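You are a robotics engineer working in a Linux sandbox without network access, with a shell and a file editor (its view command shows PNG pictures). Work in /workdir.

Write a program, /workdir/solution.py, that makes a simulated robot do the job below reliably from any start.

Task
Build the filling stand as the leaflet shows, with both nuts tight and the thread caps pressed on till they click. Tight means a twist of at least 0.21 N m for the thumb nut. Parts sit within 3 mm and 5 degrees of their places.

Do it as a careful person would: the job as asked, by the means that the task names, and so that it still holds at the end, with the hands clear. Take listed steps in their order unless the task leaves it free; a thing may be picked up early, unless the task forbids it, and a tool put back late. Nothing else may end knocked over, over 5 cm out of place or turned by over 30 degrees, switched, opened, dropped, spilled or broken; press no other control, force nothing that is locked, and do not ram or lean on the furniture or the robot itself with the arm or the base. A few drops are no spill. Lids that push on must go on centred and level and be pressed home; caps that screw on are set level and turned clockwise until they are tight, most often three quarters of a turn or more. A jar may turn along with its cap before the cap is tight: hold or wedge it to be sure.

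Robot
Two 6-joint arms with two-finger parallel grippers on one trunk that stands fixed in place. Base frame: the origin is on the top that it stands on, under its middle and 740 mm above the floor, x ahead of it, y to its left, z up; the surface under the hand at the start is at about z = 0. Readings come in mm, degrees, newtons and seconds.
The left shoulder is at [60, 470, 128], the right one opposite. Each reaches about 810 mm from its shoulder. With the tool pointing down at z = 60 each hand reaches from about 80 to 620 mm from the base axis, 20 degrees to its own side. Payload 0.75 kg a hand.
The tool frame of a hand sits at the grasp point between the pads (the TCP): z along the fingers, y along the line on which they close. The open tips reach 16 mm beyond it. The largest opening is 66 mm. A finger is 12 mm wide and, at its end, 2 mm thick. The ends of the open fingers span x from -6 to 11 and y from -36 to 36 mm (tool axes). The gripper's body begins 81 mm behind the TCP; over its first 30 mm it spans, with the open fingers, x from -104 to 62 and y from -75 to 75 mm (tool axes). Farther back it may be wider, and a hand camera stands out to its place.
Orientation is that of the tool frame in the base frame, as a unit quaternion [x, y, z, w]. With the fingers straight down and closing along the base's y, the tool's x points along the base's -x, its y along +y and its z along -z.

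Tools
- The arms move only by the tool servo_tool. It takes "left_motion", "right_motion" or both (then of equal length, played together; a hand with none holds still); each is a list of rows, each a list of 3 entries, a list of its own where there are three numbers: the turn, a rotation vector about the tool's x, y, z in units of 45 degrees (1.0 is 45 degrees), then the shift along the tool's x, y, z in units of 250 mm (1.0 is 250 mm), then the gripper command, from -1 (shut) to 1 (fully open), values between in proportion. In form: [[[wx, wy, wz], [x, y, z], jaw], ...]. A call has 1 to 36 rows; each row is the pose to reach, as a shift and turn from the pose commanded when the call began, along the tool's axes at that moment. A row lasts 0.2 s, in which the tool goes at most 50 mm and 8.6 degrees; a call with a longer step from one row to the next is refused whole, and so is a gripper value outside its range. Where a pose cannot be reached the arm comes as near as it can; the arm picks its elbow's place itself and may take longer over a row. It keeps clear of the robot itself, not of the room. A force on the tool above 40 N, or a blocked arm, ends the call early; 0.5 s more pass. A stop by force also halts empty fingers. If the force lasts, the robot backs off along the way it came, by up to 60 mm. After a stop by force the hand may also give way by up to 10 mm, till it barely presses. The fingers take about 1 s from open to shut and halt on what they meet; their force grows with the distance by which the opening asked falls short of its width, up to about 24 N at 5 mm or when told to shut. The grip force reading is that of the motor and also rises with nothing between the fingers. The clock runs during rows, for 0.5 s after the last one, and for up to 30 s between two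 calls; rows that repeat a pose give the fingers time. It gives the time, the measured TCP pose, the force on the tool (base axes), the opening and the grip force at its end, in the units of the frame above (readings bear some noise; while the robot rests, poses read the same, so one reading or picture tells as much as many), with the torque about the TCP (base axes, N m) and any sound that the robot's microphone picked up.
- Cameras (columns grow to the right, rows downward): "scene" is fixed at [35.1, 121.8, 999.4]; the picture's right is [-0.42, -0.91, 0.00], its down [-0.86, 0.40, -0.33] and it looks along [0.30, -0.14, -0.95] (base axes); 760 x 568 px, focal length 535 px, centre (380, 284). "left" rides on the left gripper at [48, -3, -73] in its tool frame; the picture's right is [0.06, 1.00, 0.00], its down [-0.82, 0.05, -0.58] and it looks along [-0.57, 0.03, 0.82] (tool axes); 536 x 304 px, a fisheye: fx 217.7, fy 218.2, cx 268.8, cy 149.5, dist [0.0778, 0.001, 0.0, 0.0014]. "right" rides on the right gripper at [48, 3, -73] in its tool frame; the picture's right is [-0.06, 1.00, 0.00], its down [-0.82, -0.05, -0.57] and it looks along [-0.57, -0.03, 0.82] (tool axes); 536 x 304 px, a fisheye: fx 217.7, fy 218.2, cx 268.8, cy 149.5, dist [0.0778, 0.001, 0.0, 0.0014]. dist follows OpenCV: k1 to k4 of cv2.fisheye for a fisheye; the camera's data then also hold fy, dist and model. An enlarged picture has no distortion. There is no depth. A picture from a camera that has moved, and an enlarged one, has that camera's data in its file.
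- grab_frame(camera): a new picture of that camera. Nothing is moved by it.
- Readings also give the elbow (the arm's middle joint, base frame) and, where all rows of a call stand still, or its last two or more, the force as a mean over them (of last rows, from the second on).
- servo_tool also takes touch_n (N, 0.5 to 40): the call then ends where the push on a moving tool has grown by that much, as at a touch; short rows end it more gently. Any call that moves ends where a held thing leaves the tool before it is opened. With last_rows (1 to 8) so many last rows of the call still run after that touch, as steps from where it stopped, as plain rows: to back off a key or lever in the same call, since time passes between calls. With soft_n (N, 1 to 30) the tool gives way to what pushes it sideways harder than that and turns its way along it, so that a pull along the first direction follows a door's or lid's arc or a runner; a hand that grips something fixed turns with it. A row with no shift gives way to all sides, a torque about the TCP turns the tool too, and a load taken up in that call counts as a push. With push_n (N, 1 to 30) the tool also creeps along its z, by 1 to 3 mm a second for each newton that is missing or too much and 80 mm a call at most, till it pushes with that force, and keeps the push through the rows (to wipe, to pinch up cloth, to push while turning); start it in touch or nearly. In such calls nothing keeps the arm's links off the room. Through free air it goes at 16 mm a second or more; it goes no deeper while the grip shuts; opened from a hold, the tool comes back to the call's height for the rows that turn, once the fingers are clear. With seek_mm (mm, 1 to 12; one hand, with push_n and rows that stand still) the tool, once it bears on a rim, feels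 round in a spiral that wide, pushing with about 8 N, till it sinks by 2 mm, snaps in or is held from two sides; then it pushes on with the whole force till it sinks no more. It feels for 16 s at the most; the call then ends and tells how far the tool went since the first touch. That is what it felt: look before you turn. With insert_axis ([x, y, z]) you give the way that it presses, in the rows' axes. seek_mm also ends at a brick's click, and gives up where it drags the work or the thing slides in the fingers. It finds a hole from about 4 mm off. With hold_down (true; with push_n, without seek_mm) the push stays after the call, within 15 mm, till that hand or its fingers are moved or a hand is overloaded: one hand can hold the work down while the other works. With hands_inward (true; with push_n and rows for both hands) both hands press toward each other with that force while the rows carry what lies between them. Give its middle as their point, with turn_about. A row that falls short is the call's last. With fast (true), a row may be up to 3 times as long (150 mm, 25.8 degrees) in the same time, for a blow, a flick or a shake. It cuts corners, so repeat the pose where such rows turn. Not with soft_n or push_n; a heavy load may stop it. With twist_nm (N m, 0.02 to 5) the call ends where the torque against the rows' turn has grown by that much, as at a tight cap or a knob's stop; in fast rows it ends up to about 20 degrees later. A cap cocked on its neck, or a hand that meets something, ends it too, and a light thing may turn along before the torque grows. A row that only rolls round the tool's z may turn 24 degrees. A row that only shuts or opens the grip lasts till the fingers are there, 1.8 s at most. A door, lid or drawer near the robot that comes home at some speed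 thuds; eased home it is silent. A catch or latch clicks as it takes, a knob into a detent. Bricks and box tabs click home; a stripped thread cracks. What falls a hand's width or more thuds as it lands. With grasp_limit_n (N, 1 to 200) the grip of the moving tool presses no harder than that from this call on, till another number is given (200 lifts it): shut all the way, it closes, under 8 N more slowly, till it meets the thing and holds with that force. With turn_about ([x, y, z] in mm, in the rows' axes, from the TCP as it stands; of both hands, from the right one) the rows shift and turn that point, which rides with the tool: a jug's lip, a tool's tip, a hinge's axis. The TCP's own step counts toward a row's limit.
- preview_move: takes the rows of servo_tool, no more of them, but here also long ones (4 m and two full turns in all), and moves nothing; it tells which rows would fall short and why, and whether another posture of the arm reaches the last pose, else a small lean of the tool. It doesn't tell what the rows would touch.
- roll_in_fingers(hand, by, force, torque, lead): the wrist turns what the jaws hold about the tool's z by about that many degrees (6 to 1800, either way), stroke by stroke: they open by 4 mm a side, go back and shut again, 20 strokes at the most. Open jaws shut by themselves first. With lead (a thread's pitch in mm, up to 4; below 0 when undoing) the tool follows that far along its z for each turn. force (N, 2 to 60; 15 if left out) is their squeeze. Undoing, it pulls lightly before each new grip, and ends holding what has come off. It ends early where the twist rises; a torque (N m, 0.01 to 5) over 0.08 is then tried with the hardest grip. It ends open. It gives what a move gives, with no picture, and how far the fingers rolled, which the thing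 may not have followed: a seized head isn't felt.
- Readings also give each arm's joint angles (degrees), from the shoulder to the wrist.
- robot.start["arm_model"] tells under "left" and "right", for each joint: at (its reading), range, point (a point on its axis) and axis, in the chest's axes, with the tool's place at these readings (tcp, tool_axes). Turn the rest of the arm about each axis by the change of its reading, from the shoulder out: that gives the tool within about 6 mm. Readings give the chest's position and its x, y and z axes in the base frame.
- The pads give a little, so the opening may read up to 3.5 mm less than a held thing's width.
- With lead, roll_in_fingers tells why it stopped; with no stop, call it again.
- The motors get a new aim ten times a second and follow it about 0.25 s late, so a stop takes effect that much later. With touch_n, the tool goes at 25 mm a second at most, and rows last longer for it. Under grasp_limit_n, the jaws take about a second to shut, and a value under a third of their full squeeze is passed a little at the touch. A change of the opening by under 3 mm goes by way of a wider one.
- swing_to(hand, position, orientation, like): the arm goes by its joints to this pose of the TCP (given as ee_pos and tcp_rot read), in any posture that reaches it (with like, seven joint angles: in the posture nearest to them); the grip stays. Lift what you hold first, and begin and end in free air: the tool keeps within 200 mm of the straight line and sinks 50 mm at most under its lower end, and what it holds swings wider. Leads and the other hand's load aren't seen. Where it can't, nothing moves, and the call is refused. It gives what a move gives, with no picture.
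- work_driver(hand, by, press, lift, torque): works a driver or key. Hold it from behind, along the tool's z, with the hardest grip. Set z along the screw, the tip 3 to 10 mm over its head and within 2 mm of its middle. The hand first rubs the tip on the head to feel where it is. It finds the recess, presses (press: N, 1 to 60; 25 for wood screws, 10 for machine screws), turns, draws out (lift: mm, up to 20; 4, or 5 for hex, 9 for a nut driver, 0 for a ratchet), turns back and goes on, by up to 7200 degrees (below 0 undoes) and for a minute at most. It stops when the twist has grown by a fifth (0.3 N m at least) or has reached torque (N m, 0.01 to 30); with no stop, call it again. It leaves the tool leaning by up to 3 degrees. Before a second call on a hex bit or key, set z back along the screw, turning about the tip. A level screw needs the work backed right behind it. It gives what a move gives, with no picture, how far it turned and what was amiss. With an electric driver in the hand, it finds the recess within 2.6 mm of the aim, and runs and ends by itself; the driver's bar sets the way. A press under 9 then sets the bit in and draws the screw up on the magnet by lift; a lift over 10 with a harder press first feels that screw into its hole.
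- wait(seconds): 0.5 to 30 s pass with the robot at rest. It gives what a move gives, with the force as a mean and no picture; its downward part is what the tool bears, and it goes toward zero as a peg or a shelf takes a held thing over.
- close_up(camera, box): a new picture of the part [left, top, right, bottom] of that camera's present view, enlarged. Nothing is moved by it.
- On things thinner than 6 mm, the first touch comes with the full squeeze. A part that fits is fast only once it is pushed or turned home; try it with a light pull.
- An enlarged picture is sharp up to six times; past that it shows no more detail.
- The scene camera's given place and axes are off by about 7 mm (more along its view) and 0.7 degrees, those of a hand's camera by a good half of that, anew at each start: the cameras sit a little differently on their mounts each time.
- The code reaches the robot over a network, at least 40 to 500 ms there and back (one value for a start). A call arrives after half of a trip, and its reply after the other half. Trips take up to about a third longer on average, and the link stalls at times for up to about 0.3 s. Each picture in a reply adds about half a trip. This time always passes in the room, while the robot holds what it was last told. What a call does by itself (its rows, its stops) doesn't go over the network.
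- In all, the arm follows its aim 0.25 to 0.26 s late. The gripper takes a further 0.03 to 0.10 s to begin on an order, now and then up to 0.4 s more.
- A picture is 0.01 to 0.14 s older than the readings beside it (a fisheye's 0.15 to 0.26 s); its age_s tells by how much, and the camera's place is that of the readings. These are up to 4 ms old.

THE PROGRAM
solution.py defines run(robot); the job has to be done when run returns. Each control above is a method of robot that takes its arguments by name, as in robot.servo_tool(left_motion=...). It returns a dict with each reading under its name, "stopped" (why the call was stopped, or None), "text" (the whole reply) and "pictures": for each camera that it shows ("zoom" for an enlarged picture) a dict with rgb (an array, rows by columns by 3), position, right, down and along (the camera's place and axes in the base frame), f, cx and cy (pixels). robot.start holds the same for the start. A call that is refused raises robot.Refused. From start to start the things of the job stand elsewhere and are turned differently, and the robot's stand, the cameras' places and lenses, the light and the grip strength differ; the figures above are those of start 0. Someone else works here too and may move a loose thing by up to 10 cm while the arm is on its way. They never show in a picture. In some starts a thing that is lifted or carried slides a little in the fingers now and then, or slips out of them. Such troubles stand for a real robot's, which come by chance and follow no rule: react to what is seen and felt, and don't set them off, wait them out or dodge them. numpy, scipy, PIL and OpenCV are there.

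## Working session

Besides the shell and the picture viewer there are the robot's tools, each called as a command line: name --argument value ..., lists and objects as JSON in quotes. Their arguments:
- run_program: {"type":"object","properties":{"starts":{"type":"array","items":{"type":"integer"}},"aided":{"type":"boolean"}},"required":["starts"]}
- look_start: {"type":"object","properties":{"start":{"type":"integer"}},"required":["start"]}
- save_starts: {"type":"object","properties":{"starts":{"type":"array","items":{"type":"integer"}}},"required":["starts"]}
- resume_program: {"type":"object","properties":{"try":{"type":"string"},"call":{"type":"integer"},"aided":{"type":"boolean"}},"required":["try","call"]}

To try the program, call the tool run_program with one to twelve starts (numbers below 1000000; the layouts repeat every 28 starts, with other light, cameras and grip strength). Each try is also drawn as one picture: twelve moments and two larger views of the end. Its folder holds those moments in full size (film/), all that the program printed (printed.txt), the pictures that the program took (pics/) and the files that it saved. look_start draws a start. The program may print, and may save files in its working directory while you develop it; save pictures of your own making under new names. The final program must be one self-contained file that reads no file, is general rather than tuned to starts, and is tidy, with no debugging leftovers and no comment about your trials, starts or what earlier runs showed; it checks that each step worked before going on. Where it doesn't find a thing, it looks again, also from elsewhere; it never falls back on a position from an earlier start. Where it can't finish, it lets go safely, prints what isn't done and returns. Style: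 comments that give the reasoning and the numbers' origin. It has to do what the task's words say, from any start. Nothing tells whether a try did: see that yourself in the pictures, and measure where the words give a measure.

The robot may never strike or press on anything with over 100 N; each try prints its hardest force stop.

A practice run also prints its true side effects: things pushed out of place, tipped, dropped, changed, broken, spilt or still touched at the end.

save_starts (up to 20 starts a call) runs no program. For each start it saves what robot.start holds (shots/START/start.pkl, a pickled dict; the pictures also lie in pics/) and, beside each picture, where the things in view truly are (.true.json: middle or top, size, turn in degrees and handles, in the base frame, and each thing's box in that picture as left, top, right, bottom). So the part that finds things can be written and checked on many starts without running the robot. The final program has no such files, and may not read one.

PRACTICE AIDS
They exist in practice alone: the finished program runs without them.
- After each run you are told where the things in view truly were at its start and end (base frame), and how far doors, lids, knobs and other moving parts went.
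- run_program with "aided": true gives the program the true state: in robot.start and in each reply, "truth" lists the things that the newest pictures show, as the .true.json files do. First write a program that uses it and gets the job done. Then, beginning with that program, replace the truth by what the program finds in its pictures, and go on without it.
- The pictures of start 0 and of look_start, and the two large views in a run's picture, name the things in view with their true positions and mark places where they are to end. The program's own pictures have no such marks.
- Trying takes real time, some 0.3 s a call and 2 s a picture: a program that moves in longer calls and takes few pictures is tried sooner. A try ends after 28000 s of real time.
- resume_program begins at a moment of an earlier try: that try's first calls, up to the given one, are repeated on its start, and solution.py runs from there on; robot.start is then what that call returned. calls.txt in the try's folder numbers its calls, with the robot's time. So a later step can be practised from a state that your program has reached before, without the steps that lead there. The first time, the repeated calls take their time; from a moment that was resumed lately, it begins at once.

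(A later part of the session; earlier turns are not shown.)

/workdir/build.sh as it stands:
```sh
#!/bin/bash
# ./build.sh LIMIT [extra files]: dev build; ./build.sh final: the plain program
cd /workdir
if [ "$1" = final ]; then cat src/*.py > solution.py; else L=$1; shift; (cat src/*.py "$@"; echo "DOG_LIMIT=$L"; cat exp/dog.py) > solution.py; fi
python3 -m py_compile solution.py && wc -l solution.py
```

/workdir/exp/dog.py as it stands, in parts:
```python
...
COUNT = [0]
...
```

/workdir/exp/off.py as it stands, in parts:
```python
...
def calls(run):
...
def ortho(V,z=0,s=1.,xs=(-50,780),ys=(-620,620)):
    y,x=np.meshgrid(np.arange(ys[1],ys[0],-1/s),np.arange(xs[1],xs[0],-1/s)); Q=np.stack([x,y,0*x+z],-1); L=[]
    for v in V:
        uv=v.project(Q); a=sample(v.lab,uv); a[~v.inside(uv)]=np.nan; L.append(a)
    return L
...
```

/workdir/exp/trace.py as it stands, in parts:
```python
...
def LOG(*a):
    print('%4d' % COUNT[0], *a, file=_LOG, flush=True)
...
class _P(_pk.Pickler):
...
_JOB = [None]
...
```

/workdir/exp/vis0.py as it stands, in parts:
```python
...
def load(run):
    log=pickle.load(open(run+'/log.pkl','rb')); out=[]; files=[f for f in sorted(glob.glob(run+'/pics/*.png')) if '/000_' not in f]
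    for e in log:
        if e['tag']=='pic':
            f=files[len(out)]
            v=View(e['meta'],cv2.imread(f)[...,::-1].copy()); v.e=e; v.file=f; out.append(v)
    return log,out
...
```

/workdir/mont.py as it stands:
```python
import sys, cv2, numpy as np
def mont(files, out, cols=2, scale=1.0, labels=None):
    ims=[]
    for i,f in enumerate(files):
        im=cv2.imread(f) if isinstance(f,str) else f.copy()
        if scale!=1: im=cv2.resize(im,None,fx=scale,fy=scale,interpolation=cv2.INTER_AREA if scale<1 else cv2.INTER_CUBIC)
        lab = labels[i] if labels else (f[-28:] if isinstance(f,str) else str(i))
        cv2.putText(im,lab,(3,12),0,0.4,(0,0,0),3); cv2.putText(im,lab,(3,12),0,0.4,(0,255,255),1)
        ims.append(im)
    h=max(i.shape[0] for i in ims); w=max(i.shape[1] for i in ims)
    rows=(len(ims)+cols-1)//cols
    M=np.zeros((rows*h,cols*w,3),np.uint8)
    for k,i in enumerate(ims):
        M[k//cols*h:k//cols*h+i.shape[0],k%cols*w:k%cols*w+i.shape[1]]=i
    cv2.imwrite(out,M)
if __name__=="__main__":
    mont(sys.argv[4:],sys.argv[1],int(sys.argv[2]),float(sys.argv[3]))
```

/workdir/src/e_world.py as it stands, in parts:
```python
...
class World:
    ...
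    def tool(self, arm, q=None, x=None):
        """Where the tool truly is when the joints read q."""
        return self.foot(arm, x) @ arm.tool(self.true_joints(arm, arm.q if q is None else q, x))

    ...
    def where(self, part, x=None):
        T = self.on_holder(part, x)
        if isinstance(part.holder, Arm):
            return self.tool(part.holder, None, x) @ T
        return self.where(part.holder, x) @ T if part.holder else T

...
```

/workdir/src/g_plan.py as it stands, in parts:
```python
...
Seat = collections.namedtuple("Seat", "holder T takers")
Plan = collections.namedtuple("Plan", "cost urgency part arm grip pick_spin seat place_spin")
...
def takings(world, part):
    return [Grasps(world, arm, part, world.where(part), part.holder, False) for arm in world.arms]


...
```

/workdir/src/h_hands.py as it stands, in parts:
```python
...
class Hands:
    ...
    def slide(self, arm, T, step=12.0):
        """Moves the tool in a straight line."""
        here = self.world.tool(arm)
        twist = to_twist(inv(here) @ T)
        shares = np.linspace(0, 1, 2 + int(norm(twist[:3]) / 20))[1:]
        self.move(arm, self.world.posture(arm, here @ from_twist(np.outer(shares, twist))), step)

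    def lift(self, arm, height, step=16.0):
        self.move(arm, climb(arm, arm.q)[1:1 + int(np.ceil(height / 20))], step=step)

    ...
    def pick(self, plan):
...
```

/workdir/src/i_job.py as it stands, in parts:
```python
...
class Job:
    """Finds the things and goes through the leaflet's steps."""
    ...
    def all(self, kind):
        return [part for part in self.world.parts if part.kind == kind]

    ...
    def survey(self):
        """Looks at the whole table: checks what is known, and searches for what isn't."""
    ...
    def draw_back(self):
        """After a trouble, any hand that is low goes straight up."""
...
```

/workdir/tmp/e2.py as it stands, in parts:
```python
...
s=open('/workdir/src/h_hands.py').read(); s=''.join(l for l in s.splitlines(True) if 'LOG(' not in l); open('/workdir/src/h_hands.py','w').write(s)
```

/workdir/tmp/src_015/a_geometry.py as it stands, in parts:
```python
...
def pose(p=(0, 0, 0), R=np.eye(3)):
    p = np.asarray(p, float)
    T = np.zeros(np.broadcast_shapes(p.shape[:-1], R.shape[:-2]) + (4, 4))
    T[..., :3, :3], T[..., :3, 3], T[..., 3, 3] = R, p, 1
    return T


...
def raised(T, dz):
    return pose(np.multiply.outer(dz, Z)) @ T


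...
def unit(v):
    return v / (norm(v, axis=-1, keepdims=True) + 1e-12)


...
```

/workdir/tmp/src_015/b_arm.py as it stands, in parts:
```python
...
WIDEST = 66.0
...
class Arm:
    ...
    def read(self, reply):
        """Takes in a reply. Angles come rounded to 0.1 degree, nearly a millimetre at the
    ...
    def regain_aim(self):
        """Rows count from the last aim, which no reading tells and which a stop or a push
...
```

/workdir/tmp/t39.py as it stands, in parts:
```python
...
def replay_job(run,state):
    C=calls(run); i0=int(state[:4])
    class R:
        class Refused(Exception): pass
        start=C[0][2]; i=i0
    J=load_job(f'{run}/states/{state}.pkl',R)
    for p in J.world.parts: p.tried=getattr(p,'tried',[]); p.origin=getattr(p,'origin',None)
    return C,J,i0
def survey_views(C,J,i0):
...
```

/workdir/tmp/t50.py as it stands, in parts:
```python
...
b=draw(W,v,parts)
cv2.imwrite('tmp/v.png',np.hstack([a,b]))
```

```bash
cd /workdir; cp -r src tmp/src_017; cat exp/dog.py; cat tmp/t39.py; cat > exp/drop.py <<'E'


# ---- development only: lets parts fall, to see how they land ----
def dump(J, name):
    _JOB[0] = J; _os.makedirs('states', exist_ok=True); whole = J.hands.whole; whole.lab = whole.field = None
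    with open('states/%04d_%s.pkl' % (COUNT[0], name), 'wb') as o: _P(o).dump(J)
def run(robot):
    J = Job(robot); W, H = J.world, J.hands; _JOB[0] = J
    for arm in J.arms: arm.regain_aim()
    J.draw_back(); J.survey(); dice = np.random.default_rng(int(abs(J.base.T[0, 3]) * 1000))
    for kinds in (('lid', 'nut', 'cap', 'strainer', 'tray'), ('funnel', 'spacer', 'bottle', 'rail')):
        for part in [p for k in kinds for p in J.all(k)]:
            if part.T is None: continue
            try:
                picks = takings(W, part); side = np.argmin([p.costs.min() for p in picks]); g = picks[side]
                if g.costs.min() > 30: LOG('no pick', part.kind); continue
                grip, spin = np.unravel_index(g.costs.argmin(), g.costs.shape); arm = J.arms[side]
                plan = Plan(0, 0, part, arm, grip, spin, Seat(None, pose(), [part]), 0); H.plan = plan
                H.pick(plan)
                here = W.tool(arm); to = (W.where(J.base) - here)[:3, 3] * [1, 1, 0]
                if part.kind == 'tray':
                    a = raised(pose(to * dice.uniform(0.2, 0.85)) @ here, 0); b = pose(unit(to) * 40) @ a
                elif part.kind == 'rail':
                    a = raised(pose(to * dice.uniform(0, 0.3)) @ here, dice.uniform(0, 100)); b = raised(pose(unit(to) * 20) @ a, 30)
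                else:
                    a = raised(here, dice.uniform(0, 40 if part.kind == 'bottle' else 160)); b = raised(pose(unit(to) * 60) @ a, 30)
                H.slide(arm, a, 30.0); at = W.where(part)[:3, 3]
                arm.load = part.holder = part.T = None; arm.opening = min(arm.width + 8, WIDEST)
                H.slide(arm, b, 45.0); LOG('DROPPED', part.kind, at.round())
                part.last = at
                H.lift(arm, 60)
            except Trouble as e:
                LOG('TROUBLE', e); J.draw_back()
                for arm in J.arms:
                    if arm.load: arm.load.holder = arm.load.T = None; arm.load = None; arm.grip(WIDEST)
        dump(J, 'drop')
        try: J.survey()
        except Trouble as e: LOG('TROUBLE', e)
E
./build.sh 3000 exp/trace.py exp/drop.py
```

```text
# ---- development only: bounds the real time of a try and logs every call ----
import signal as _signal, time as _time, pickle as _pickle
class _Late(BaseException):
    pass
def _slim(r):
    r = dict(r)
    r['pictures'] = {k: {a: b for a, b in v.items() if a != 'rgb'} for k, v in (r.get('pictures') or {}).items()}
    return r
class _Guard:
    def __init__(self, robot, limit):
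        self.__dict__.update(inner=robot, end=_time.time() + limit, start=robot.start, Refused=robot.Refused, out=open('calls.pkl', 'wb'))
        _pickle.dump(('start', {}, _slim(robot.start), _time.time()), self.out)
    def __getattr__(self, name):
        f = getattr(self.inner, name)
        def call(**k):
            if _time.time() > self.end:
                raise _Late('real-time limit of the development build')
            _signal.alarm(600)
            COUNT[0] += 1
            try:
                r = f(**k)
            except self.Refused as e:
                _pickle.dump((name, k, str(e), _time.time()), self.out); self.out.flush()
                raise
            _pickle.dump((name, k, _slim(r), _time.time()), self.out); self.out.flush()
            return r
        return call
COUNT = [0]
_run = run
def run(robot):
    def late(*a):
        raise _Late('no progress for 600 s')
    _signal.signal(_signal.SIGALRM, late)
    _signal.alarm(600)
    t0 = _time.time()
    try:
        _run(_Guard(robot, DOG_LIMIT))
    except _Late as e:
        print('WATCHDOG', e)
    except Exception as e:
        import traceback
        open('crash.txt', 'w').write(traceback.format_exc()); print('CRASH', repr(e)[:150])
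    finally:
        _signal.alarm(0)
        import resource
        print('real %.0f s, cpu %.0f s, %d calls, %d MB' % (_time.time() - t0, _time.process_time(), COUNT[0], resource.getrusage(0).ru_maxrss / 1000))
# replays a survey from a state: RUN STATE
exec(open('/workdir/exp/off.py').read())
def replay_job(run,state):
    C=calls(run); i0=int(state[:4])
    class R:
        class Refused(Exception): pass
        start=C[0][2]; i=i0
    J=load_job(f'{run}/states/{state}.pkl',R)
    for p in J.world.parts: p.tried=getattr(p,'tried',[]); p.origin=getattr(p,'origin',None)
    return C,J,i0
def survey_views(C,J,i0):
    V=[]; i=i0+1; W=J.world
    while i<len(C):
        n,k,r,t=C[i]
        if isinstance(r,dict):
            if 'right_ee_pos' in r and not r['pictures']:
                for a in J.arms: a.read(r)
            for p in r['pictures'].values() if n in('close_up','grab_frame') else ():
                arm={'right':J.arms[0],'left':J.arms[1]}.get(k['camera'])
                if arm and k['box']!=[110,0,426,130]: return V,i
                if not arm and V and V[-1].arm: return V,i
                v=W.view(dict(p,rgb=rgb(p)),arm); v.file=p['file']; V.append(v)
        i+=1
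    return V,i
_tp=try_pose
def try_pose(world, views, part, T, doubt, holder=None):
    f=world.fit; sh=[]
    world.fit=lambda *a,**k:(sh.append(f(*a,**k)),sh[-1])[1]
    r=_tp(world,views,part,T,doubt,holder); del world.fit
    if part.kind=='bottle': print('  try',r,carry(T,77*Z[None])[0].round(),T[:3,2].round(2),np.array(sh).ravel(),r and carry(world.where(part),77*Z[None])[0].round())
    return r
if __name__=='__main__' and len(sys.argv)>2:
  for run,state in zip(sys.argv[1::2],sys.argv[2::2]):
    C,J,i0=replay_job('runs/'+run,state); V,i=survey_views(C,J,i0); print(run,len(V),[(t['centre'],t['tilt'],t['yaw']) for t in C[i0][2]['truth'] if 'bottle' in t['name']])
    J.pictures=lambda:(V[:7],V[7:]); J.surveys+=1; t=time.time(); J.survey(); print('  t %.0f'%(time.time()-t),[p.kind for p in J.world.parts if p.T is None])
2020 solution.py
```

run_program --starts '[0,1,2,3,4,6,7,8]' --aided true

```text
start 0: the program ran to its end; ended at 656 s after 281 calls; force stops 0; side effects: none; picture: runs/018_start0/film.png
truly, at the start (base frame, mm): stand base middle [298.0, -110.0, 111.0], turned -87.0 degrees; drip tray middle [408.0, -90.0, 11.0], turned -89.0 degrees; uncapped bottle middle [293.0, -457.0, 77.0], turned 155.0 degrees; filling funnel middle [346.0, 107.0, 41.0], turned -92.0 degrees; funnel rail middle [509.0, -115.0, 18.0], turned -90.0 degrees; uncapped bottle middle [565.0, -418.0, 77.0], turned 100.0 degrees; filling funnel middle [569.0, 166.0, 39.0], turned 108.0 degrees; strainer middle [381.0, -407.0, 9.0], turned -13.0 degrees; strainer middle [220.0, -371.0, 9.0], turned 31.0 degrees; uncapped bottle middle [341.0, -316.0, 77.0], turned -21.0 degrees; filling funnel middle [258.0, 109.0, 41.0], turned -92.0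 degrees; funnel lid middle [360.0, 232.0, 13.0], turned -72.0 degrees; funnel lid middle [477.0, 231.0, 13.0], turned 98.0 degrees; spacer middle [148.0, 143.0, 25.0], turned 77.0 degrees; strainer middle [138.0, -105.0, 9.0], turned 10.0 degrees; spacer middle [470.0, -297.0, 25.0], turned 140.0 degrees
truly, at the end (base frame, mm): stand base middle [309.0, -116.0, 111.0], turned -91.0 degrees; drip tray middle [386.0, -105.0, 11.0], turned -91.0 degrees; uncapped bottle middle [293.0, -457.0, 77.0], turned 153.0 degrees; filling funnel middle [346.0, 108.0, 41.0], turned -92.0 degrees; funnel rail middle [443.0, -114.0, 4.0], turned -94.0 degrees; uncapped bottle middle [482.0, -516.0, 23.0], turned -54.0 degrees; filling funnel middle [563.0, 172.0, 39.0], turned 101.0 degrees; strainer middle [383.0, -400.0, 9.0], turned -10.0 degrees; strainer middle [221.0, -372.0, 9.0], turned 34.0 degrees; uncapped bottle middle [340.0, -317.0, 77.0], turned -25.0 degrees; filling funnel middle [257.0, 108.0, 41.0], turned -93.0 degrees; funnel lid middle [345.0, 171.0, 13.0], turned -70.0 degrees; funnel lid middle [476.0, 230.0, 13.0], turned 99.0 degrees; spacer middle [147.0, 143.0, 25.0], turned 73.0 degrees; strainer middle [137.0, -106.0, 9.0], turned 9.0 degrees; spacer middle [468.0, -296.0, 25.0], turned 142.0 degrees
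real 932 s, cpu 99 s, 281 calls, 449 MB

start 1: the program ran to its end; ended at 635 s after 277 calls; force stops 0; side effects: none; picture: runs/018_start1/film.png
truly, at the start (base frame, mm): stand base middle [327.0, -172.0, 111.0], turned -93.0 degrees; drip tray middle [433.0, -169.0, 11.0], turned -90.0 degrees; uncapped bottle middle [154.0, -125.0, 77.0], turned -167.0 degrees; filling funnel middle [177.0, 64.0, 39.0], turned 90.0 degrees; funnel rail middle [506.0, -144.0, 18.0], turned -89.0 degrees; uncapped bottle middle [338.0, -463.0, 77.0], turned 125.0 degrees; filling funnel middle [551.0, 120.0, 39.0], turned -151.0 degrees; strainer middle [455.0, -428.0, 9.0], turned 157.0 degrees; strainer middle [596.0, -515.0, 9.0], turned -41.0 degrees; uncapped bottle middle [434.0, -341.0, 77.0], turned -85.0 degrees; filling funnel middle [404.0, 125.0, 39.0], turned -174.0 degrees; funnel lid middle [196.0, -35.0, 13.0], turned -10.0 degrees; funnel lid middle [55.0, 114.0, 13.0], turned -25.0 degrees; spacer middle [220.0, -148.0, 25.0], turned -153.0 degrees; strainer middle [114.0, -314.0, 9.0], turned -131.0 degrees; spacer middle [252.0, -388.0, 25.0], turned 109.0 degrees
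truly, at the end (base frame, mm): stand base middle [328.0, -171.0, 111.0], turned -93.0 degrees; drip tray middle [367.0, -173.0, 25.0], turned -90.0 degrees; uncapped bottle middle [156.0, -127.0, 77.0], turned -169.0 degrees; filling funnel middle [175.0, 58.0, 39.0], turned 89.0 degrees; funnel rail middle [475.0, -148.0, 4.0], turned -90.0 degrees; uncapped bottle middle [337.0, -465.0, 77.0], turned 124.0 degrees; filling funnel middle [551.0, 119.0, 39.0], turned -151.0 degrees; strainer middle [454.0, -427.0, 9.0], turned 156.0 degrees; strainer middle [598.0, -514.0, 9.0], turned -40.0 degrees; uncapped bottle middle [433.0, -343.0, 77.0], turned -87.0 degrees; filling funnel middle [404.0, 125.0, 39.0], turned -177.0 degrees; funnel lid middle [196.0, -35.0, 13.0], turned -14.0 degrees; funnel lid middle [55.0, 111.0, 13.0], turned -28.0 degrees; spacer middle [221.0, -146.0, 25.0], turned -138.0 degrees; strainer middle [117.0, -318.0, 9.0], turned -130.0 degrees; spacer middle [251.0, -383.0, 8.0], turned -174.0 degrees
real 956 s, cpu 102 s, 277 calls, 387 MB

start 2: the program ran to its end; ended at 683 s after 285 calls; force stops 0; side effects: none; picture: runs/018_start2/film.png
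truly, at the start (base frame, mm): stand base middle [325.0, -102.0, 111.0], turned -88.0 degrees; drip tray middle [428.0, -115.0, 11.0], turned -90.0 degrees; uncapped bottle middle [62.0, -130.0, 77.0], turned -69.0 degrees; filling funnel middle [485.0, 151.0, 39.0], turned -103.0 degrees; funnel rail middle [499.0, -107.0, 18.0], turned -91.0 degrees; uncapped bottle middle [123.0, -266.0, 77.0], turned 26.0 degrees; filling funnel middle [216.0, -73.0, 39.0], turned 95.0 degrees; strainer middle [322.0, -423.0, 9.0], turned 54.0 degrees; strainer middle [260.0, -331.0, 9.0], turned -141.0 degrees; uncapped bottle middle [418.0, -364.0, 77.0], turned -74.0 degrees; filling funnel middle [208.0, 15.0, 39.0], turned 85.0 degrees; funnel lid middle [374.0, 204.0, 13.0], turned 91.0 degrees; funnel lid middle [102.0, 102.0, 13.0], turned -129.0 degrees; spacer middle [198.0, -273.0, 25.0], turned 60.0 degrees; strainer middle [408.0, -463.0, 9.0], turned -52.0 degrees; spacer middle [202.0, -205.0, 25.0], turned -60.0 degrees
truly, at the end (base frame, mm): stand base middle [325.0, -100.0, 111.0], turned -88.0 degrees; drip tray middle [348.0, -105.0, 38.0], turned -85.0 degrees; uncapped bottle middle [63.0, -129.0, 77.0], turned -69.0 degrees; filling funnel middle [484.0, 152.0, 39.0], turned -116.0 degrees; funnel rail middle [479.0, -106.0, 18.0], turned -90.0 degrees; uncapped bottle middle [123.0, -264.0, 77.0], turned 27.0 degrees; filling funnel middle [181.0, -20.0, 19.0], turned 37.0 degrees; strainer middle [323.0, -427.0, 9.0], turned 52.0 degrees; strainer middle [220.0, -296.0, 9.0], turned -141.0 degrees; uncapped bottle middle [418.0, -363.0, 77.0], turned -73.0 degrees; filling funnel middle [227.0, 10.0, 19.0], turned 126.0 degrees; funnel lid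 middle [371.0, 202.0, 13.0], turned 90.0 degrees; funnel lid middle [102.0, 102.0, 13.0], turned -129.0 degrees; spacer middle [195.0, -272.0, 25.0], turned 42.0 degrees; strainer middle [403.0, -465.0, 9.0], turned -50.0 degrees; spacer middle [215.0, -233.0, 8.0], turned 70.0 degrees
real 1073 s, cpu 114 s, 285 calls, 386 MB

start 3: the program ran to its end; ended at 635 s after 283 calls; force stops 0; side effects: none; picture: runs/018_start3/film.png
truly, at the start (base frame, mm): stand base middle [318.0, -115.0, 111.0], turned -90.0 degrees; drip tray middle [420.0, -138.0, 11.0], turned -91.0 degrees; uncapped bottle middle [357.0, -396.0, 77.0], turned -133.0 degrees; filling funnel middle [114.0, -146.0, 39.0], turned 178.0 degrees; funnel rail middle [502.0, -123.0, 18.0], turned -91.0 degrees; uncapped bottle middle [111.0, -293.0, 77.0], turned -121.0 degrees; filling funnel middle [444.0, 98.0, 41.0], turned -94.0 degrees; strainer middle [462.0, -341.0, 9.0], turned -81.0 degrees; strainer middle [579.0, -451.0, 9.0], turned -154.0 degrees; uncapped bottle middle [336.0, -311.0, 77.0], turned -21.0 degrees; filling funnel middle [138.0, -66.0, 39.0], turned 87.0 degrees; funnel lid middle [324.0, 231.0, 13.0], turned -71.0 degrees; funnel lid middle [605.0, 125.0, 13.0], turned 147.0 degrees; spacer middle [98.0, 46.0, 25.0], turned -141.0 degrees; strainer middle [396.0, -474.0, 9.0], turned -167.0 degrees; spacer middle [185.0, -233.0, 25.0], turned 123.0 degrees
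truly, at the end (base frame, mm): stand base middle [318.0, -115.0, 111.0], turned -90.0 degrees; drip tray middle [361.0, -128.0, 25.0], turned -91.0 degrees; uncapped bottle middle [358.0, -396.0, 77.0], turned -128.0 degrees; filling funnel middle [79.0, -148.0, 20.0], turned 169.0 degrees; funnel rail middle [483.0, -124.0, 11.0], turned -90.0 degrees; uncapped bottle middle [119.0, -288.0, 77.0], turned -119.0 degrees; filling funnel middle [444.0, 98.0, 41.0], turned -96.0 degrees; strainer middle [461.0, -341.0, 9.0], turned -79.0 degrees; strainer middle [596.0, -444.0, 9.0], turned -156.0 degrees; uncapped bottle middle [335.0, -312.0, 77.0], turned -24.0 degrees; filling funnel middle [137.0, -65.0, 39.0], turned 86.0 degrees; funnel lid middle [326.0, 224.0, 13.0], turned -77.0 degrees; funnel lid middle [578.0, 105.0, 13.0], turned 140.0 degrees; spacer middle [98.0, 45.0, 25.0], turned -125.0 degrees; strainer middle [405.0, -472.0, 9.0], turned -155.0 degrees; spacer middle [183.0, -233.0, 25.0], turned 149.0 degrees
real 946 s, cpu 99 s, 283 calls, 386 MB

start 4: the program ran to its end; ended at 712 s after 287 calls; force stops 0; side effects: none; picture: runs/018_start4/film.png
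truly, at the start (base frame, mm): stand base middle [333.0, -106.0, 111.0], turned -89.0 degrees; drip tray middle [428.0, -115.0, 11.0], turned -90.0 degrees; uncapped bottle middle [267.0, -489.0, 77.0], turned 89.0 degrees; filling funnel middle [296.0, 147.0, 39.0], turned 3.0 degrees; funnel rail middle [501.0, -104.0, 18.0], turned -90.0 degrees; uncapped bottle middle [207.0, -297.0, 77.0], turned 112.0 degrees; filling funnel middle [432.0, 148.0, 39.0], turned -91.0 degrees; strainer middle [546.0, -397.0, 9.0], turned -54.0 degrees; strainer middle [285.0, -317.0, 9.0], turned 99.0 degrees; uncapped bottle middle [378.0, -332.0, 77.0], turned -145.0 degrees; filling funnel middle [139.0, -93.0, 39.0], turned 99.0 degrees; funnel lid middle [139.0, 212.0, 13.0], turned 38.0 degrees; funnel lid middle [533.0, 180.0, 13.0], turned 159.0 degrees; spacer middle [170.0, -15.0, 25.0], turned -23.0 degrees; strainer middle [383.0, -448.0, 9.0], turned 158.0 degrees; spacer middle [140.0, -369.0, 25.0], turned -104.0 degrees
truly, at the end (base frame, mm): stand base middle [332.0, -106.0, 111.0], turned -89.0 degrees; drip tray middle [397.0, -116.0, 19.0], turned -89.0 degrees; uncapped bottle middle [267.0, -489.0, 77.0], turned 86.0 degrees; filling funnel middle [296.0, 149.0, 39.0], turned 0.0 degrees; funnel rail middle [462.0, -104.0, 4.0], turned -90.0 degrees; uncapped bottle middle [209.0, -296.0, 77.0], turned 113.0 degrees; filling funnel middle [431.0, 148.0, 39.0], turned -91.0 degrees; strainer middle [546.0, -397.0, 9.0], turned -51.0 degrees; strainer middle [285.0, -318.0, 9.0], turned 100.0 degrees; uncapped bottle middle [380.0, -331.0, 77.0], turned -147.0 degrees; filling funnel middle [137.0, -93.0, 39.0], turned 97.0 degrees; funnel lid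 middle [137.0, 212.0, 13.0], turned 43.0 degrees; funnel lid middle [536.0, 176.0, 13.0], turned 160.0 degrees; spacer middle [170.0, -13.0, 25.0], turned -14.0 degrees; strainer middle [385.0, -449.0, 9.0], turned 161.0 degrees; spacer middle [140.0, -369.0, 25.0], turned -104.0 degrees
real 1053 s, cpu 97 s, 287 calls, 323 MB

start 6: the program ran to its end; ended at 687 s after 330 calls; force stops 0; side effects: none; picture: runs/018_start6/film.png
truly, at the start (base frame, mm): stand base middle [314.0, -179.0, 111.0], turned -93.0 degrees; drip tray middle [430.0, -172.0, 11.0], turned -93.0 degrees; uncapped bottle middle [217.0, -522.0, 77.0], turned 110.0 degrees; filling funnel middle [257.0, 138.0, 39.0], turned 0.0 degrees; funnel rail middle [509.0, -165.0, 18.0], turned -90.0 degrees; uncapped bottle middle [436.0, -496.0, 77.0], turned 32.0 degrees; filling funnel middle [505.0, 48.0, 22.0], turned 62.0 degrees; strainer middle [456.0, -371.0, 9.0], turned 146.0 degrees; strainer middle [153.0, -272.0, 9.0], turned -3.0 degrees; uncapped bottle middle [187.0, -372.0, 77.0], turned 45.0 degrees; filling funnel middle [260.0, 47.0, 41.0], turned -90.0 degrees; funnel lid middle [599.0, 133.0, 13.0], turned -155.0 degrees; funnel lid middle [387.0, 176.0, 13.0], turned 144.0 degrees; spacer middle [88.0, -142.0, 25.0], turned 39.0 degrees; strainer middle [553.0, -533.0, 9.0], turned 141.0 degrees; spacer middle [300.0, -406.0, 25.0], turned -51.0 degrees
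truly, at the end (base frame, mm): stand base middle [314.0, -178.0, 111.0], turned -93.0 degrees; drip tray middle [347.0, -180.0, 25.0], turned -93.0 degrees; uncapped bottle middle [216.0, -523.0, 77.0], turned 110.0 degrees; filling funnel middle [246.0, 139.0, 39.0], turned 1.0 degrees; funnel rail middle [444.0, -164.0, 4.0], turned -81.0 degrees; uncapped bottle middle [438.0, -497.0, 77.0], turned 35.0 degrees; filling funnel middle [486.0, 73.0, 36.0], turned -130.0 degrees; strainer middle [456.0, -369.0, 9.0], turned 149.0 degrees; strainer middle [160.0, -274.0, 9.0], turned -4.0 degrees; uncapped bottle middle [186.0, -373.0, 77.0], turned 43.0 degrees; filling funnel middle [259.0, 47.0, 41.0], turned -81.0 degrees; funnel lid middle [589.0, 124.0, 13.0], turned -156.0 degrees; funnel lid middle [384.0, 171.0, 13.0], turned 141.0 degrees; spacer middle [87.0, -144.0, 25.0], turned 34.0 degrees; strainer middle [553.0, -533.0, 9.0], turned 141.0 degrees; spacer middle [301.0, -405.0, 25.0], turned -59.0 degrees
real 1056 s, cpu 106 s, 330 calls, 379 MB

start 7: the program ran to its end; ended at 713 s after 287 calls; force stops 0; side effects: none; picture: runs/018_start7/film.png
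truly, at the start (base frame, mm): stand base middle [313.0, -140.0, 111.0], turned -90.0 degrees; drip tray middle [421.0, -140.0, 11.0], turned -90.0 degrees; uncapped bottle middle [496.0, -322.0, 77.0], turned -154.0 degrees; filling funnel middle [42.0, 152.0, 39.0], turned 102.0 degrees; funnel rail middle [509.0, -115.0, 18.0], turned -90.0 degrees; uncapped bottle middle [145.0, -336.0, 77.0], turned -28.0 degrees; filling funnel middle [93.0, 9.0, 39.0], turned -96.0 degrees; strainer middle [130.0, -252.0, 9.0], turned 121.0 degrees; strainer middle [466.0, -403.0, 9.0], turned -15.0 degrees; uncapped bottle middle [391.0, -475.0, 77.0], turned 101.0 degrees; filling funnel middle [80.0, -98.0, 39.0], turned 83.0 degrees; funnel lid middle [435.0, 178.0, 13.0], turned 121.0 degrees; funnel lid middle [504.0, 283.0, 13.0], turned -135.0 degrees; spacer middle [236.0, -120.0, 25.0], turned 133.0 degrees; strainer middle [252.0, -456.0, 9.0], turned 16.0 degrees; spacer middle [360.0, -371.0, 25.0], turned -3.0 degrees
truly, at the end (base frame, mm): stand base middle [314.0, -140.0, 111.0], turned -90.0 degrees; drip tray middle [376.0, -143.0, 20.0], turned -90.0 degrees; uncapped bottle middle [495.0, -325.0, 77.0], turned -155.0 degrees; filling funnel middle [42.0, 154.0, 39.0], turned 99.0 degrees; funnel rail middle [488.0, -117.0, 18.0], turned -88.0 degrees; uncapped bottle middle [144.0, -337.0, 77.0], turned -27.0 degrees; filling funnel middle [94.0, 5.0, 39.0], turned -92.0 degrees; strainer middle [129.0, -252.0, 9.0], turned 120.0 degrees; strainer middle [466.0, -402.0, 9.0], turned -13.0 degrees; uncapped bottle middle [390.0, -476.0, 77.0], turned 103.0 degrees; filling funnel middle [82.0, -99.0, 39.0], turned 79.0 degrees; funnel lid middle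 [425.0, 158.0, 13.0], turned 124.0 degrees; funnel lid middle [492.0, 261.0, 13.0], turned -133.0 degrees; spacer middle [238.0, -119.0, 25.0], turned 111.0 degrees; strainer middle [255.0, -454.0, 9.0], turned 16.0 degrees; spacer middle [360.0, -371.0, 25.0], turned 3.0 degrees
real 1026 s, cpu 96 s, 287 calls, 324 MB

start 8: the program ran to its end; ended at 706 s after 287 calls; force stops 0; side effects: none; picture: runs/018_start8/film.png
truly, at the start (base frame, mm): stand base middle [318.0, -115.0, 111.0], turned -90.0 degrees; drip tray middle [419.0, -99.0, 11.0], turned -90.0 degrees; uncapped bottle middle [217.0, -326.0, 77.0], turned 116.0 degrees; filling funnel middle [243.0, 147.0, 39.0], turned 92.0 degrees; funnel rail middle [500.0, -131.0, 18.0], turned -91.0 degrees; uncapped bottle middle [141.0, -199.0, 77.0], turned -123.0 degrees; filling funnel middle [506.0, 102.0, 19.0], turned 111.0 degrees; strainer middle [590.0, -373.0, 9.0], turned 112.0 degrees; strainer middle [314.0, -516.0, 9.0], turned 163.0 degrees; uncapped bottle middle [407.0, -354.0, 77.0], turned 149.0 degrees; filling funnel middle [93.0, 101.0, 39.0], turned 129.0 degrees; funnel lid middle [123.0, -82.0, 13.0], turned -39.0 degrees; funnel lid middle [507.0, 269.0, 13.0], turned 4.0 degrees; spacer middle [374.0, 232.0, 25.0], turned 140.0 degrees; strainer middle [304.0, -347.0, 9.0], turned -84.0 degrees; spacer middle [513.0, -356.0, 25.0], turned -124.0 degrees
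truly, at the end (base frame, mm): stand base middle [318.0, -115.0, 111.0], turned -90.0 degrees; drip tray middle [389.0, -106.0, 18.0], turned -90.0 degrees; uncapped bottle middle [216.0, -326.0, 77.0], turned 116.0 degrees; filling funnel middle [252.0, 164.0, 20.0], turned 119.0 degrees; funnel rail middle [495.0, -132.0, 18.0], turned -92.0 degrees; uncapped bottle middle [142.0, -199.0, 77.0], turned -123.0 degrees; filling funnel middle [507.0, 87.0, 20.0], turned 135.0 degrees; strainer middle [655.0, -495.0, 9.0], turned 110.0 degrees; strainer middle [312.0, -516.0, 9.0], turned 164.0 degrees; uncapped bottle middle [406.0, -355.0, 77.0], turned 146.0 degrees; filling funnel middle [95.0, 101.0, 39.0], turned 133.0 degrees; funnel lid middle [127.0, -84.0, 13.0], turned -41.0 degrees; funnel lid middle [507.0, 270.0, 13.0], turned 3.0 degrees; spacer middle [353.0, 229.0, 8.0], turned 157.0 degrees; strainer middle [304.0, -348.0, 9.0], turned -86.0 degrees; spacer middle [513.0, -355.0, 25.0], turned -105.0 degrees
real 1041 s, cpu 118 s, 287 calls, 380 MB
```

```bash
cd /workdir; export OMP_NUM_THREADS=1; for r in runs/018_*; do echo $r; grep "SURVEY\|TROUBLE\|no pick\|EXC" $r/trace.txt | cut -c1-110; done; python3 - <<'E'
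exec(open('/workdir/exp/off.py').read())
for run in sorted(glob.glob('runs/018_*')):
    C=calls(run); tr=[r['truth'] for n,k,r,t in C if isinstance(r,dict) and r.get('truth')]
    best=max(tr[-40:],key=len)
    print(run,[(t['name'].split()[-1],t['centre'],t['tilt']) for t in best if t['tilt']>2 or 'tray' in t['name'] or 'rail' in t['name']])
E
ls runs/018_start0/states
```

```text
runs/018_start0
  40 SURVEY 22 missing [] cpu 35 [ 53. 136.  32.] []
  43 TROUBLE the lid is not where it was
  85 TROUBLE that is out of the left arm's reach
 171 SURVEY 22 missing [] cpu 21 [ 53. 136.  32.] [('tray', [377.0, -107.0, 0.0, -0.0, 0.0, -87.0]), ('lid', [
 193 TROUBLE that is out of the left arm's reach
 281 SURVEY 21 missing ['bottle'] cpu 31 [ 53. 136.  32.] [('base', [304.0, -118.0, 0.0, -0.0, 1.0, -88.0]), (
runs/018_start1
  40 SURVEY 22 missing [] cpu 36 [ 54. 137.  31.] []
  46 TROUBLE that is out of the left arm's reach
 169 SURVEY 22 missing [] cpu 23 [ 54. 137.  31.] [('tray', [338.0, 45.0, -0.0, -0.0, -0.0, 180.0]), ('lid', [
 191 TROUBLE that is out of the right arm's reach
 277 SURVEY 22 missing [] cpu 31 [ 54. 137.  31.] [('rail', [463.0, -137.0, 13.0, 0.0, 0.0, -90.0]), ('funnel'
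runs/018_start2
  41 SURVEY 22 missing [] cpu 36 [ 52. 137.  31.] []
  64 TROUBLE that is out of the left arm's reach
 176 SURVEY 22 missing [] cpu 24 [ 52. 137.  31.] [('tray', [511.0, 22.0, -0.0, -0.0, 0.0, -90.0]), ('lid', [3
 190 TROUBLE the funnel is not where it was
 197 TROUBLE that is out of the left arm's reach
 285 SURVEY 22 missing [] cpu 42 [ 52. 137.  31.] [('tray', [479.0, -48.0, 0.0, 0.0, 0.0, -89.0]), ('rail', [2
runs/018_start3
  41 SURVEY 22 missing [] cpu 36 [ 52. 136.  32.] []
  54 TROUBLE that is out of the left arm's reach
 174 SURVEY 21 missing ['nut'] cpu 22 [ 52. 136.  32.] [('tray', [364.0, -117.0, 0.0, 0.0, -0.0, -90.0]), ('li
 179 TROUBLE that is out of the left arm's reach
 187 TROUBLE that is out of the left arm's reach
 283 SURVEY 21 missing ['nut'] cpu 29 [ 52. 136.  32.] [('rail', [478.0, -116.0, 14.0, -0.0, -0.0, -89.0]), ('
runs/018_start4
  41 SURVEY 22 missing [] cpu 36 [ 51. 136.  33.] []
 105 TROUBLE that is out of the left arm's reach
 182 SURVEY 22 missing [] cpu 22 [ 51. 136.  33.] [('tray', [388.0, -116.0, -0.0, 0.0, 0.0, -89.0]), ('lid', [
 210 TROUBLE that is out of the left arm's reach
 219 no pick spacer
 287 SURVEY 22 missing [] cpu 27 [ 51. 136.  33.] [('tray', [393.0, -115.0, 0.0, -0.0, 0.0, -89.0]), ('rail', 
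runs/018_start6
  41 SURVEY 22 missing [] cpu 40 [ 54. 137.  32.] []
  64 TROUBLE that is out of the left arm's reach
 111 TROUBLE the right hand does not get to where it should
 118 TROUBLE the strainer has slipped out of the fingers
 186 SURVEY 22 missing [] cpu 23 [ 54. 137.  32.] [('tray', [362.0, 56.0, 0.0, 0.0, 0.0, 0.0]), ('lid', [384.0
 225 TROUBLE that is out of the left arm's reach
 245 TROUBLE that is out of the left arm's reach
 330 SURVEY 22 missing [] cpu 32 [ 54. 137.  32.] [('tray', [339.0, 59.0, -0.0, 0.0, 0.0, -179.0]), ('rail', [
runs/018_start7
  41 SURVEY 22 missing [] cpu 36 [ 52. 136.  32.] []
 174 SURVEY 22 missing [] cpu 22 [ 52. 136.  32.] [('tray', [377.0, -139.0, 0.0, -0.0, -0.0, -88.0]), ('lid', 
 287 SURVEY 22 missing [] cpu 26 [ 52. 136.  32.] [('rail', [484.0, -112.0, 14.0, 0.0, 0.0, -88.0]), ('funnel'
runs/018_start8
  41 SURVEY 22 missing [] cpu 41 [ 54. 138.  31.] []
 102 TROUBLE that is out of the left arm's reach
 175 SURVEY 20 missing ['lid', 'strainer'] cpu 23 [ 54. 138.  31.] [('tray', [399.0, -102.0, 0.0, -0.0, 0.0, -
 287 SURVEY 21 missing ['lid'] cpu 42 [ 54. 138.  31.] [('rail', [496.0, -127.0, 14.0, 0.0, -0.0, -92.0]), ('f
runs/018_start0 [('tray', [389.0, -106.0, 11.0], 0), ('rail', [509.0, -115.0, 18.0], 0), ('bottle', [482.0, -516.0, 23.0], 90)]
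runs/018_start1 [('tray', [367.0, -173.0, 25.0], 0), ('rail', [506.0, -144.0, 18.0], 0), ('spacer', [251.0, -383.0, 8.0], 90)]
runs/018_start2 [('tray', [348.0, -105.0, 38.0], 29), ('rail', [499.0, -107.0, 18.0], 0), ('funnel', [181.0, -20.0, 19.0], 68), ('funnel', [227.0, 10.0, 19.0], 68), ('spacer', [215.0, -233.0, 8.0], 90)]
runs/018_start3 [('tray', [361.0, -128.0, 25.0], 0), ('funnel', [79.0, -148.0, 20.0], 67), ('rail', [502.0, -123.0, 18.0], 0)]
runs/018_start4 [('tray', [397.0, -116.0, 19.0], 18), ('rail', [501.0, -104.0, 18.0], 0)]
runs/018_start6 [('tray', [347.0, -180.0, 25.0], 0), ('rail', [509.0, -165.0, 18.0], 0), ('funnel', [486.0, 73.0, 36.0], 104)]
runs/018_start7 [('tray', [376.0, -143.0, 20.0], 19), ('rail', [509.0, -115.0, 18.0], 0)]
runs/018_start8 [('tray', [389.0, -106.0, 18.0], 15), ('funnel', [252.0, 164.0, 20.0], 67), ('rail', [500.0, -131.0, 18.0], 0), ('funnel', [507.0, 87.0, 20.0], 67), ('spacer', [353.0, 229.0, 8.0], 90)]
0134_drop.pkl
0247_drop.pkl
```

```bash
cd /workdir; export OMP_NUM_THREADS=1; grep -h "DROPPED" runs/018_start3/trace.txt | tr '\n' ';'; echo; grep -h "DROPPED" runs/018_start8/trace.txt | tr '\n' ';'; echo; sed -n '/111 TROUBLE/,+12p' runs/018_start6/trace.txt | cut -c1-200; cat > tmp/t53.py <<'E'
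exec(open('/workdir/tmp/t39.py').read().split("if __name__")[0])
out=[]
for run in sys.argv[1:]:
    run='runs/'+run; state=sorted(os.listdir(run+'/states'))[-1][:-4]
    C,J,i0=replay_job(run,state); V,i=survey_views(C,J,i0)
    im=np.uint8(np.nan_to_num(np.nanmedian(ortho(V[1:7],0,1.0,(0,740),(-600,420)),0)).shape and 0)
    L=np.float32(np.nan_to_num(np.nanmedian(ortho(V[1:7],0,1.0,(0,740),(-600,420)),0)))
    out.append(cv2.cvtColor(np.uint8(np.clip(cv2.cvtColor(L,cv2.COLOR_Lab2RGB),0,1)*255),cv2.COLOR_RGB2BGR))
cv2.imwrite('tmp/v.png',np.vstack([np.hstack(out[i:i+2]) for i in range(0,len(out),2)]))
E
rm -f tmp/v.png; python3 tmp/t53.py 018_start3 018_start8 018_start6 018_start0 2>&1 | grep -v Warn | tail -3
```

```text
  48 DROPPED lid [321. 238. 181.];  64 DROPPED lid [142. 205.  85.];  76 DROPPED nut [ 266. -311.   98.];  85 DROPPED nut [ 216. -130.  127.];  93 DROPPED cap [ 224. -225.   91.]; 101 DROPPED cap [ 169. -364.  205.]; 109 DROPPED strainer [ 462. -333.   73.]; 118 DROPPED strainer [ 398. -464.  101.]; 127 DROPPED strainer [ 584. -442.  153.]; 136 DROPPED tray [ 360. -121.   51.]; 196 DROPPED funnel [ 112. -141.  200.]; 205 DROPPED spacer [ 184. -227.   71.]; 214 DROPPED spacer [ 95.  51. 101.]; 222 DROPPED bottle [ 335. -305.   77.]; 230 DROPPED bottle [ 359. -389.   98.]; 239 DROPPED bottle [ 111. -289.   89.]; 248 DROPPED rail [ 480. -114.  157.];
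  49 DROPPED lid [124. -80. 156.];  58 DROPPED lid [508. 275. 198.];  66 DROPPED lid [104. 240.  88.];  75 DROPPED nut [ 242. -244.  197.];  83 DROPPED nut [ 230. -146.  199.];  93 DROPPED cap [ 159. -281.   70.]; 111 DROPPED strainer [ 306. -344.   98.]; 119 DROPPED strainer [ 591. -368.  175.]; 128 DROPPED strainer [ 315. -511.  152.]; 137 DROPPED tray [ 390. -101.   53.]; 183 DROPPED funnel [ 95. 104. 102.]; 191 DROPPED funnel [245. 152. 128.]; 199 DROPPED funnel [474.  98.  67.]; 208 DROPPED spacer [375. 237. 181.]; 217 DROPPED spacer [ 515. -352.  139.]; 226 DROPPED bottle [ 144. -196.   66.]; 235 DROPPED bottle [ 219. -322.   74.]; 243 DROPPED bottle [ 410. -350.   75.]; 252 DROPPED rail [ 496. -128.  154.];
 111 TROUBLE the right hand does not get to where it should
 112 PICK strainer [ 155. -267.    1.] right cost 0.0 lean 0 to [0. 0. 0.]
 114    fit strainer loose hand s95 moved [-0.4 -0.1  0.5  0.  -0.1  0. ] 
 115    settle [-0.7 -0.3  1.6] -> [-0.7 -0.3  1.6] 0
 116    grip 10.4
 117    !! stopped in row 10 (right hand): the held thing left the tool; the commanded pose is now the measured one None w 0.4
 118 TROUBLE the strainer has slipped out of the fingers
 120 PICK strainer [ 458. -366.    1.] right cost 0.0 lean 0 to [0. 0. 0.]
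 122    fit strainer loose hand s97 moved [-0.1  0.1  0.  -0.  -0.   0. ] 
 127    settle [-0.4 -0.6  2.2] -> [0.2 0.4 0.4] 4
 128    grip 10.9
 131    !! None thud w 18.7
 131 DROPPED strainer [ 459. -364.  180.]
  im=np.uint8(np.nan_to_num(np.nanmedian(ortho(V[1:7],0,1.0,(0,740),(-600,420)),0)).shape and 0)
  L=np.float32(np.nan_to_num(np.nanmedian(ortho(V[1:7],0,1.0,(0,740),(-600,420)),0)))
```

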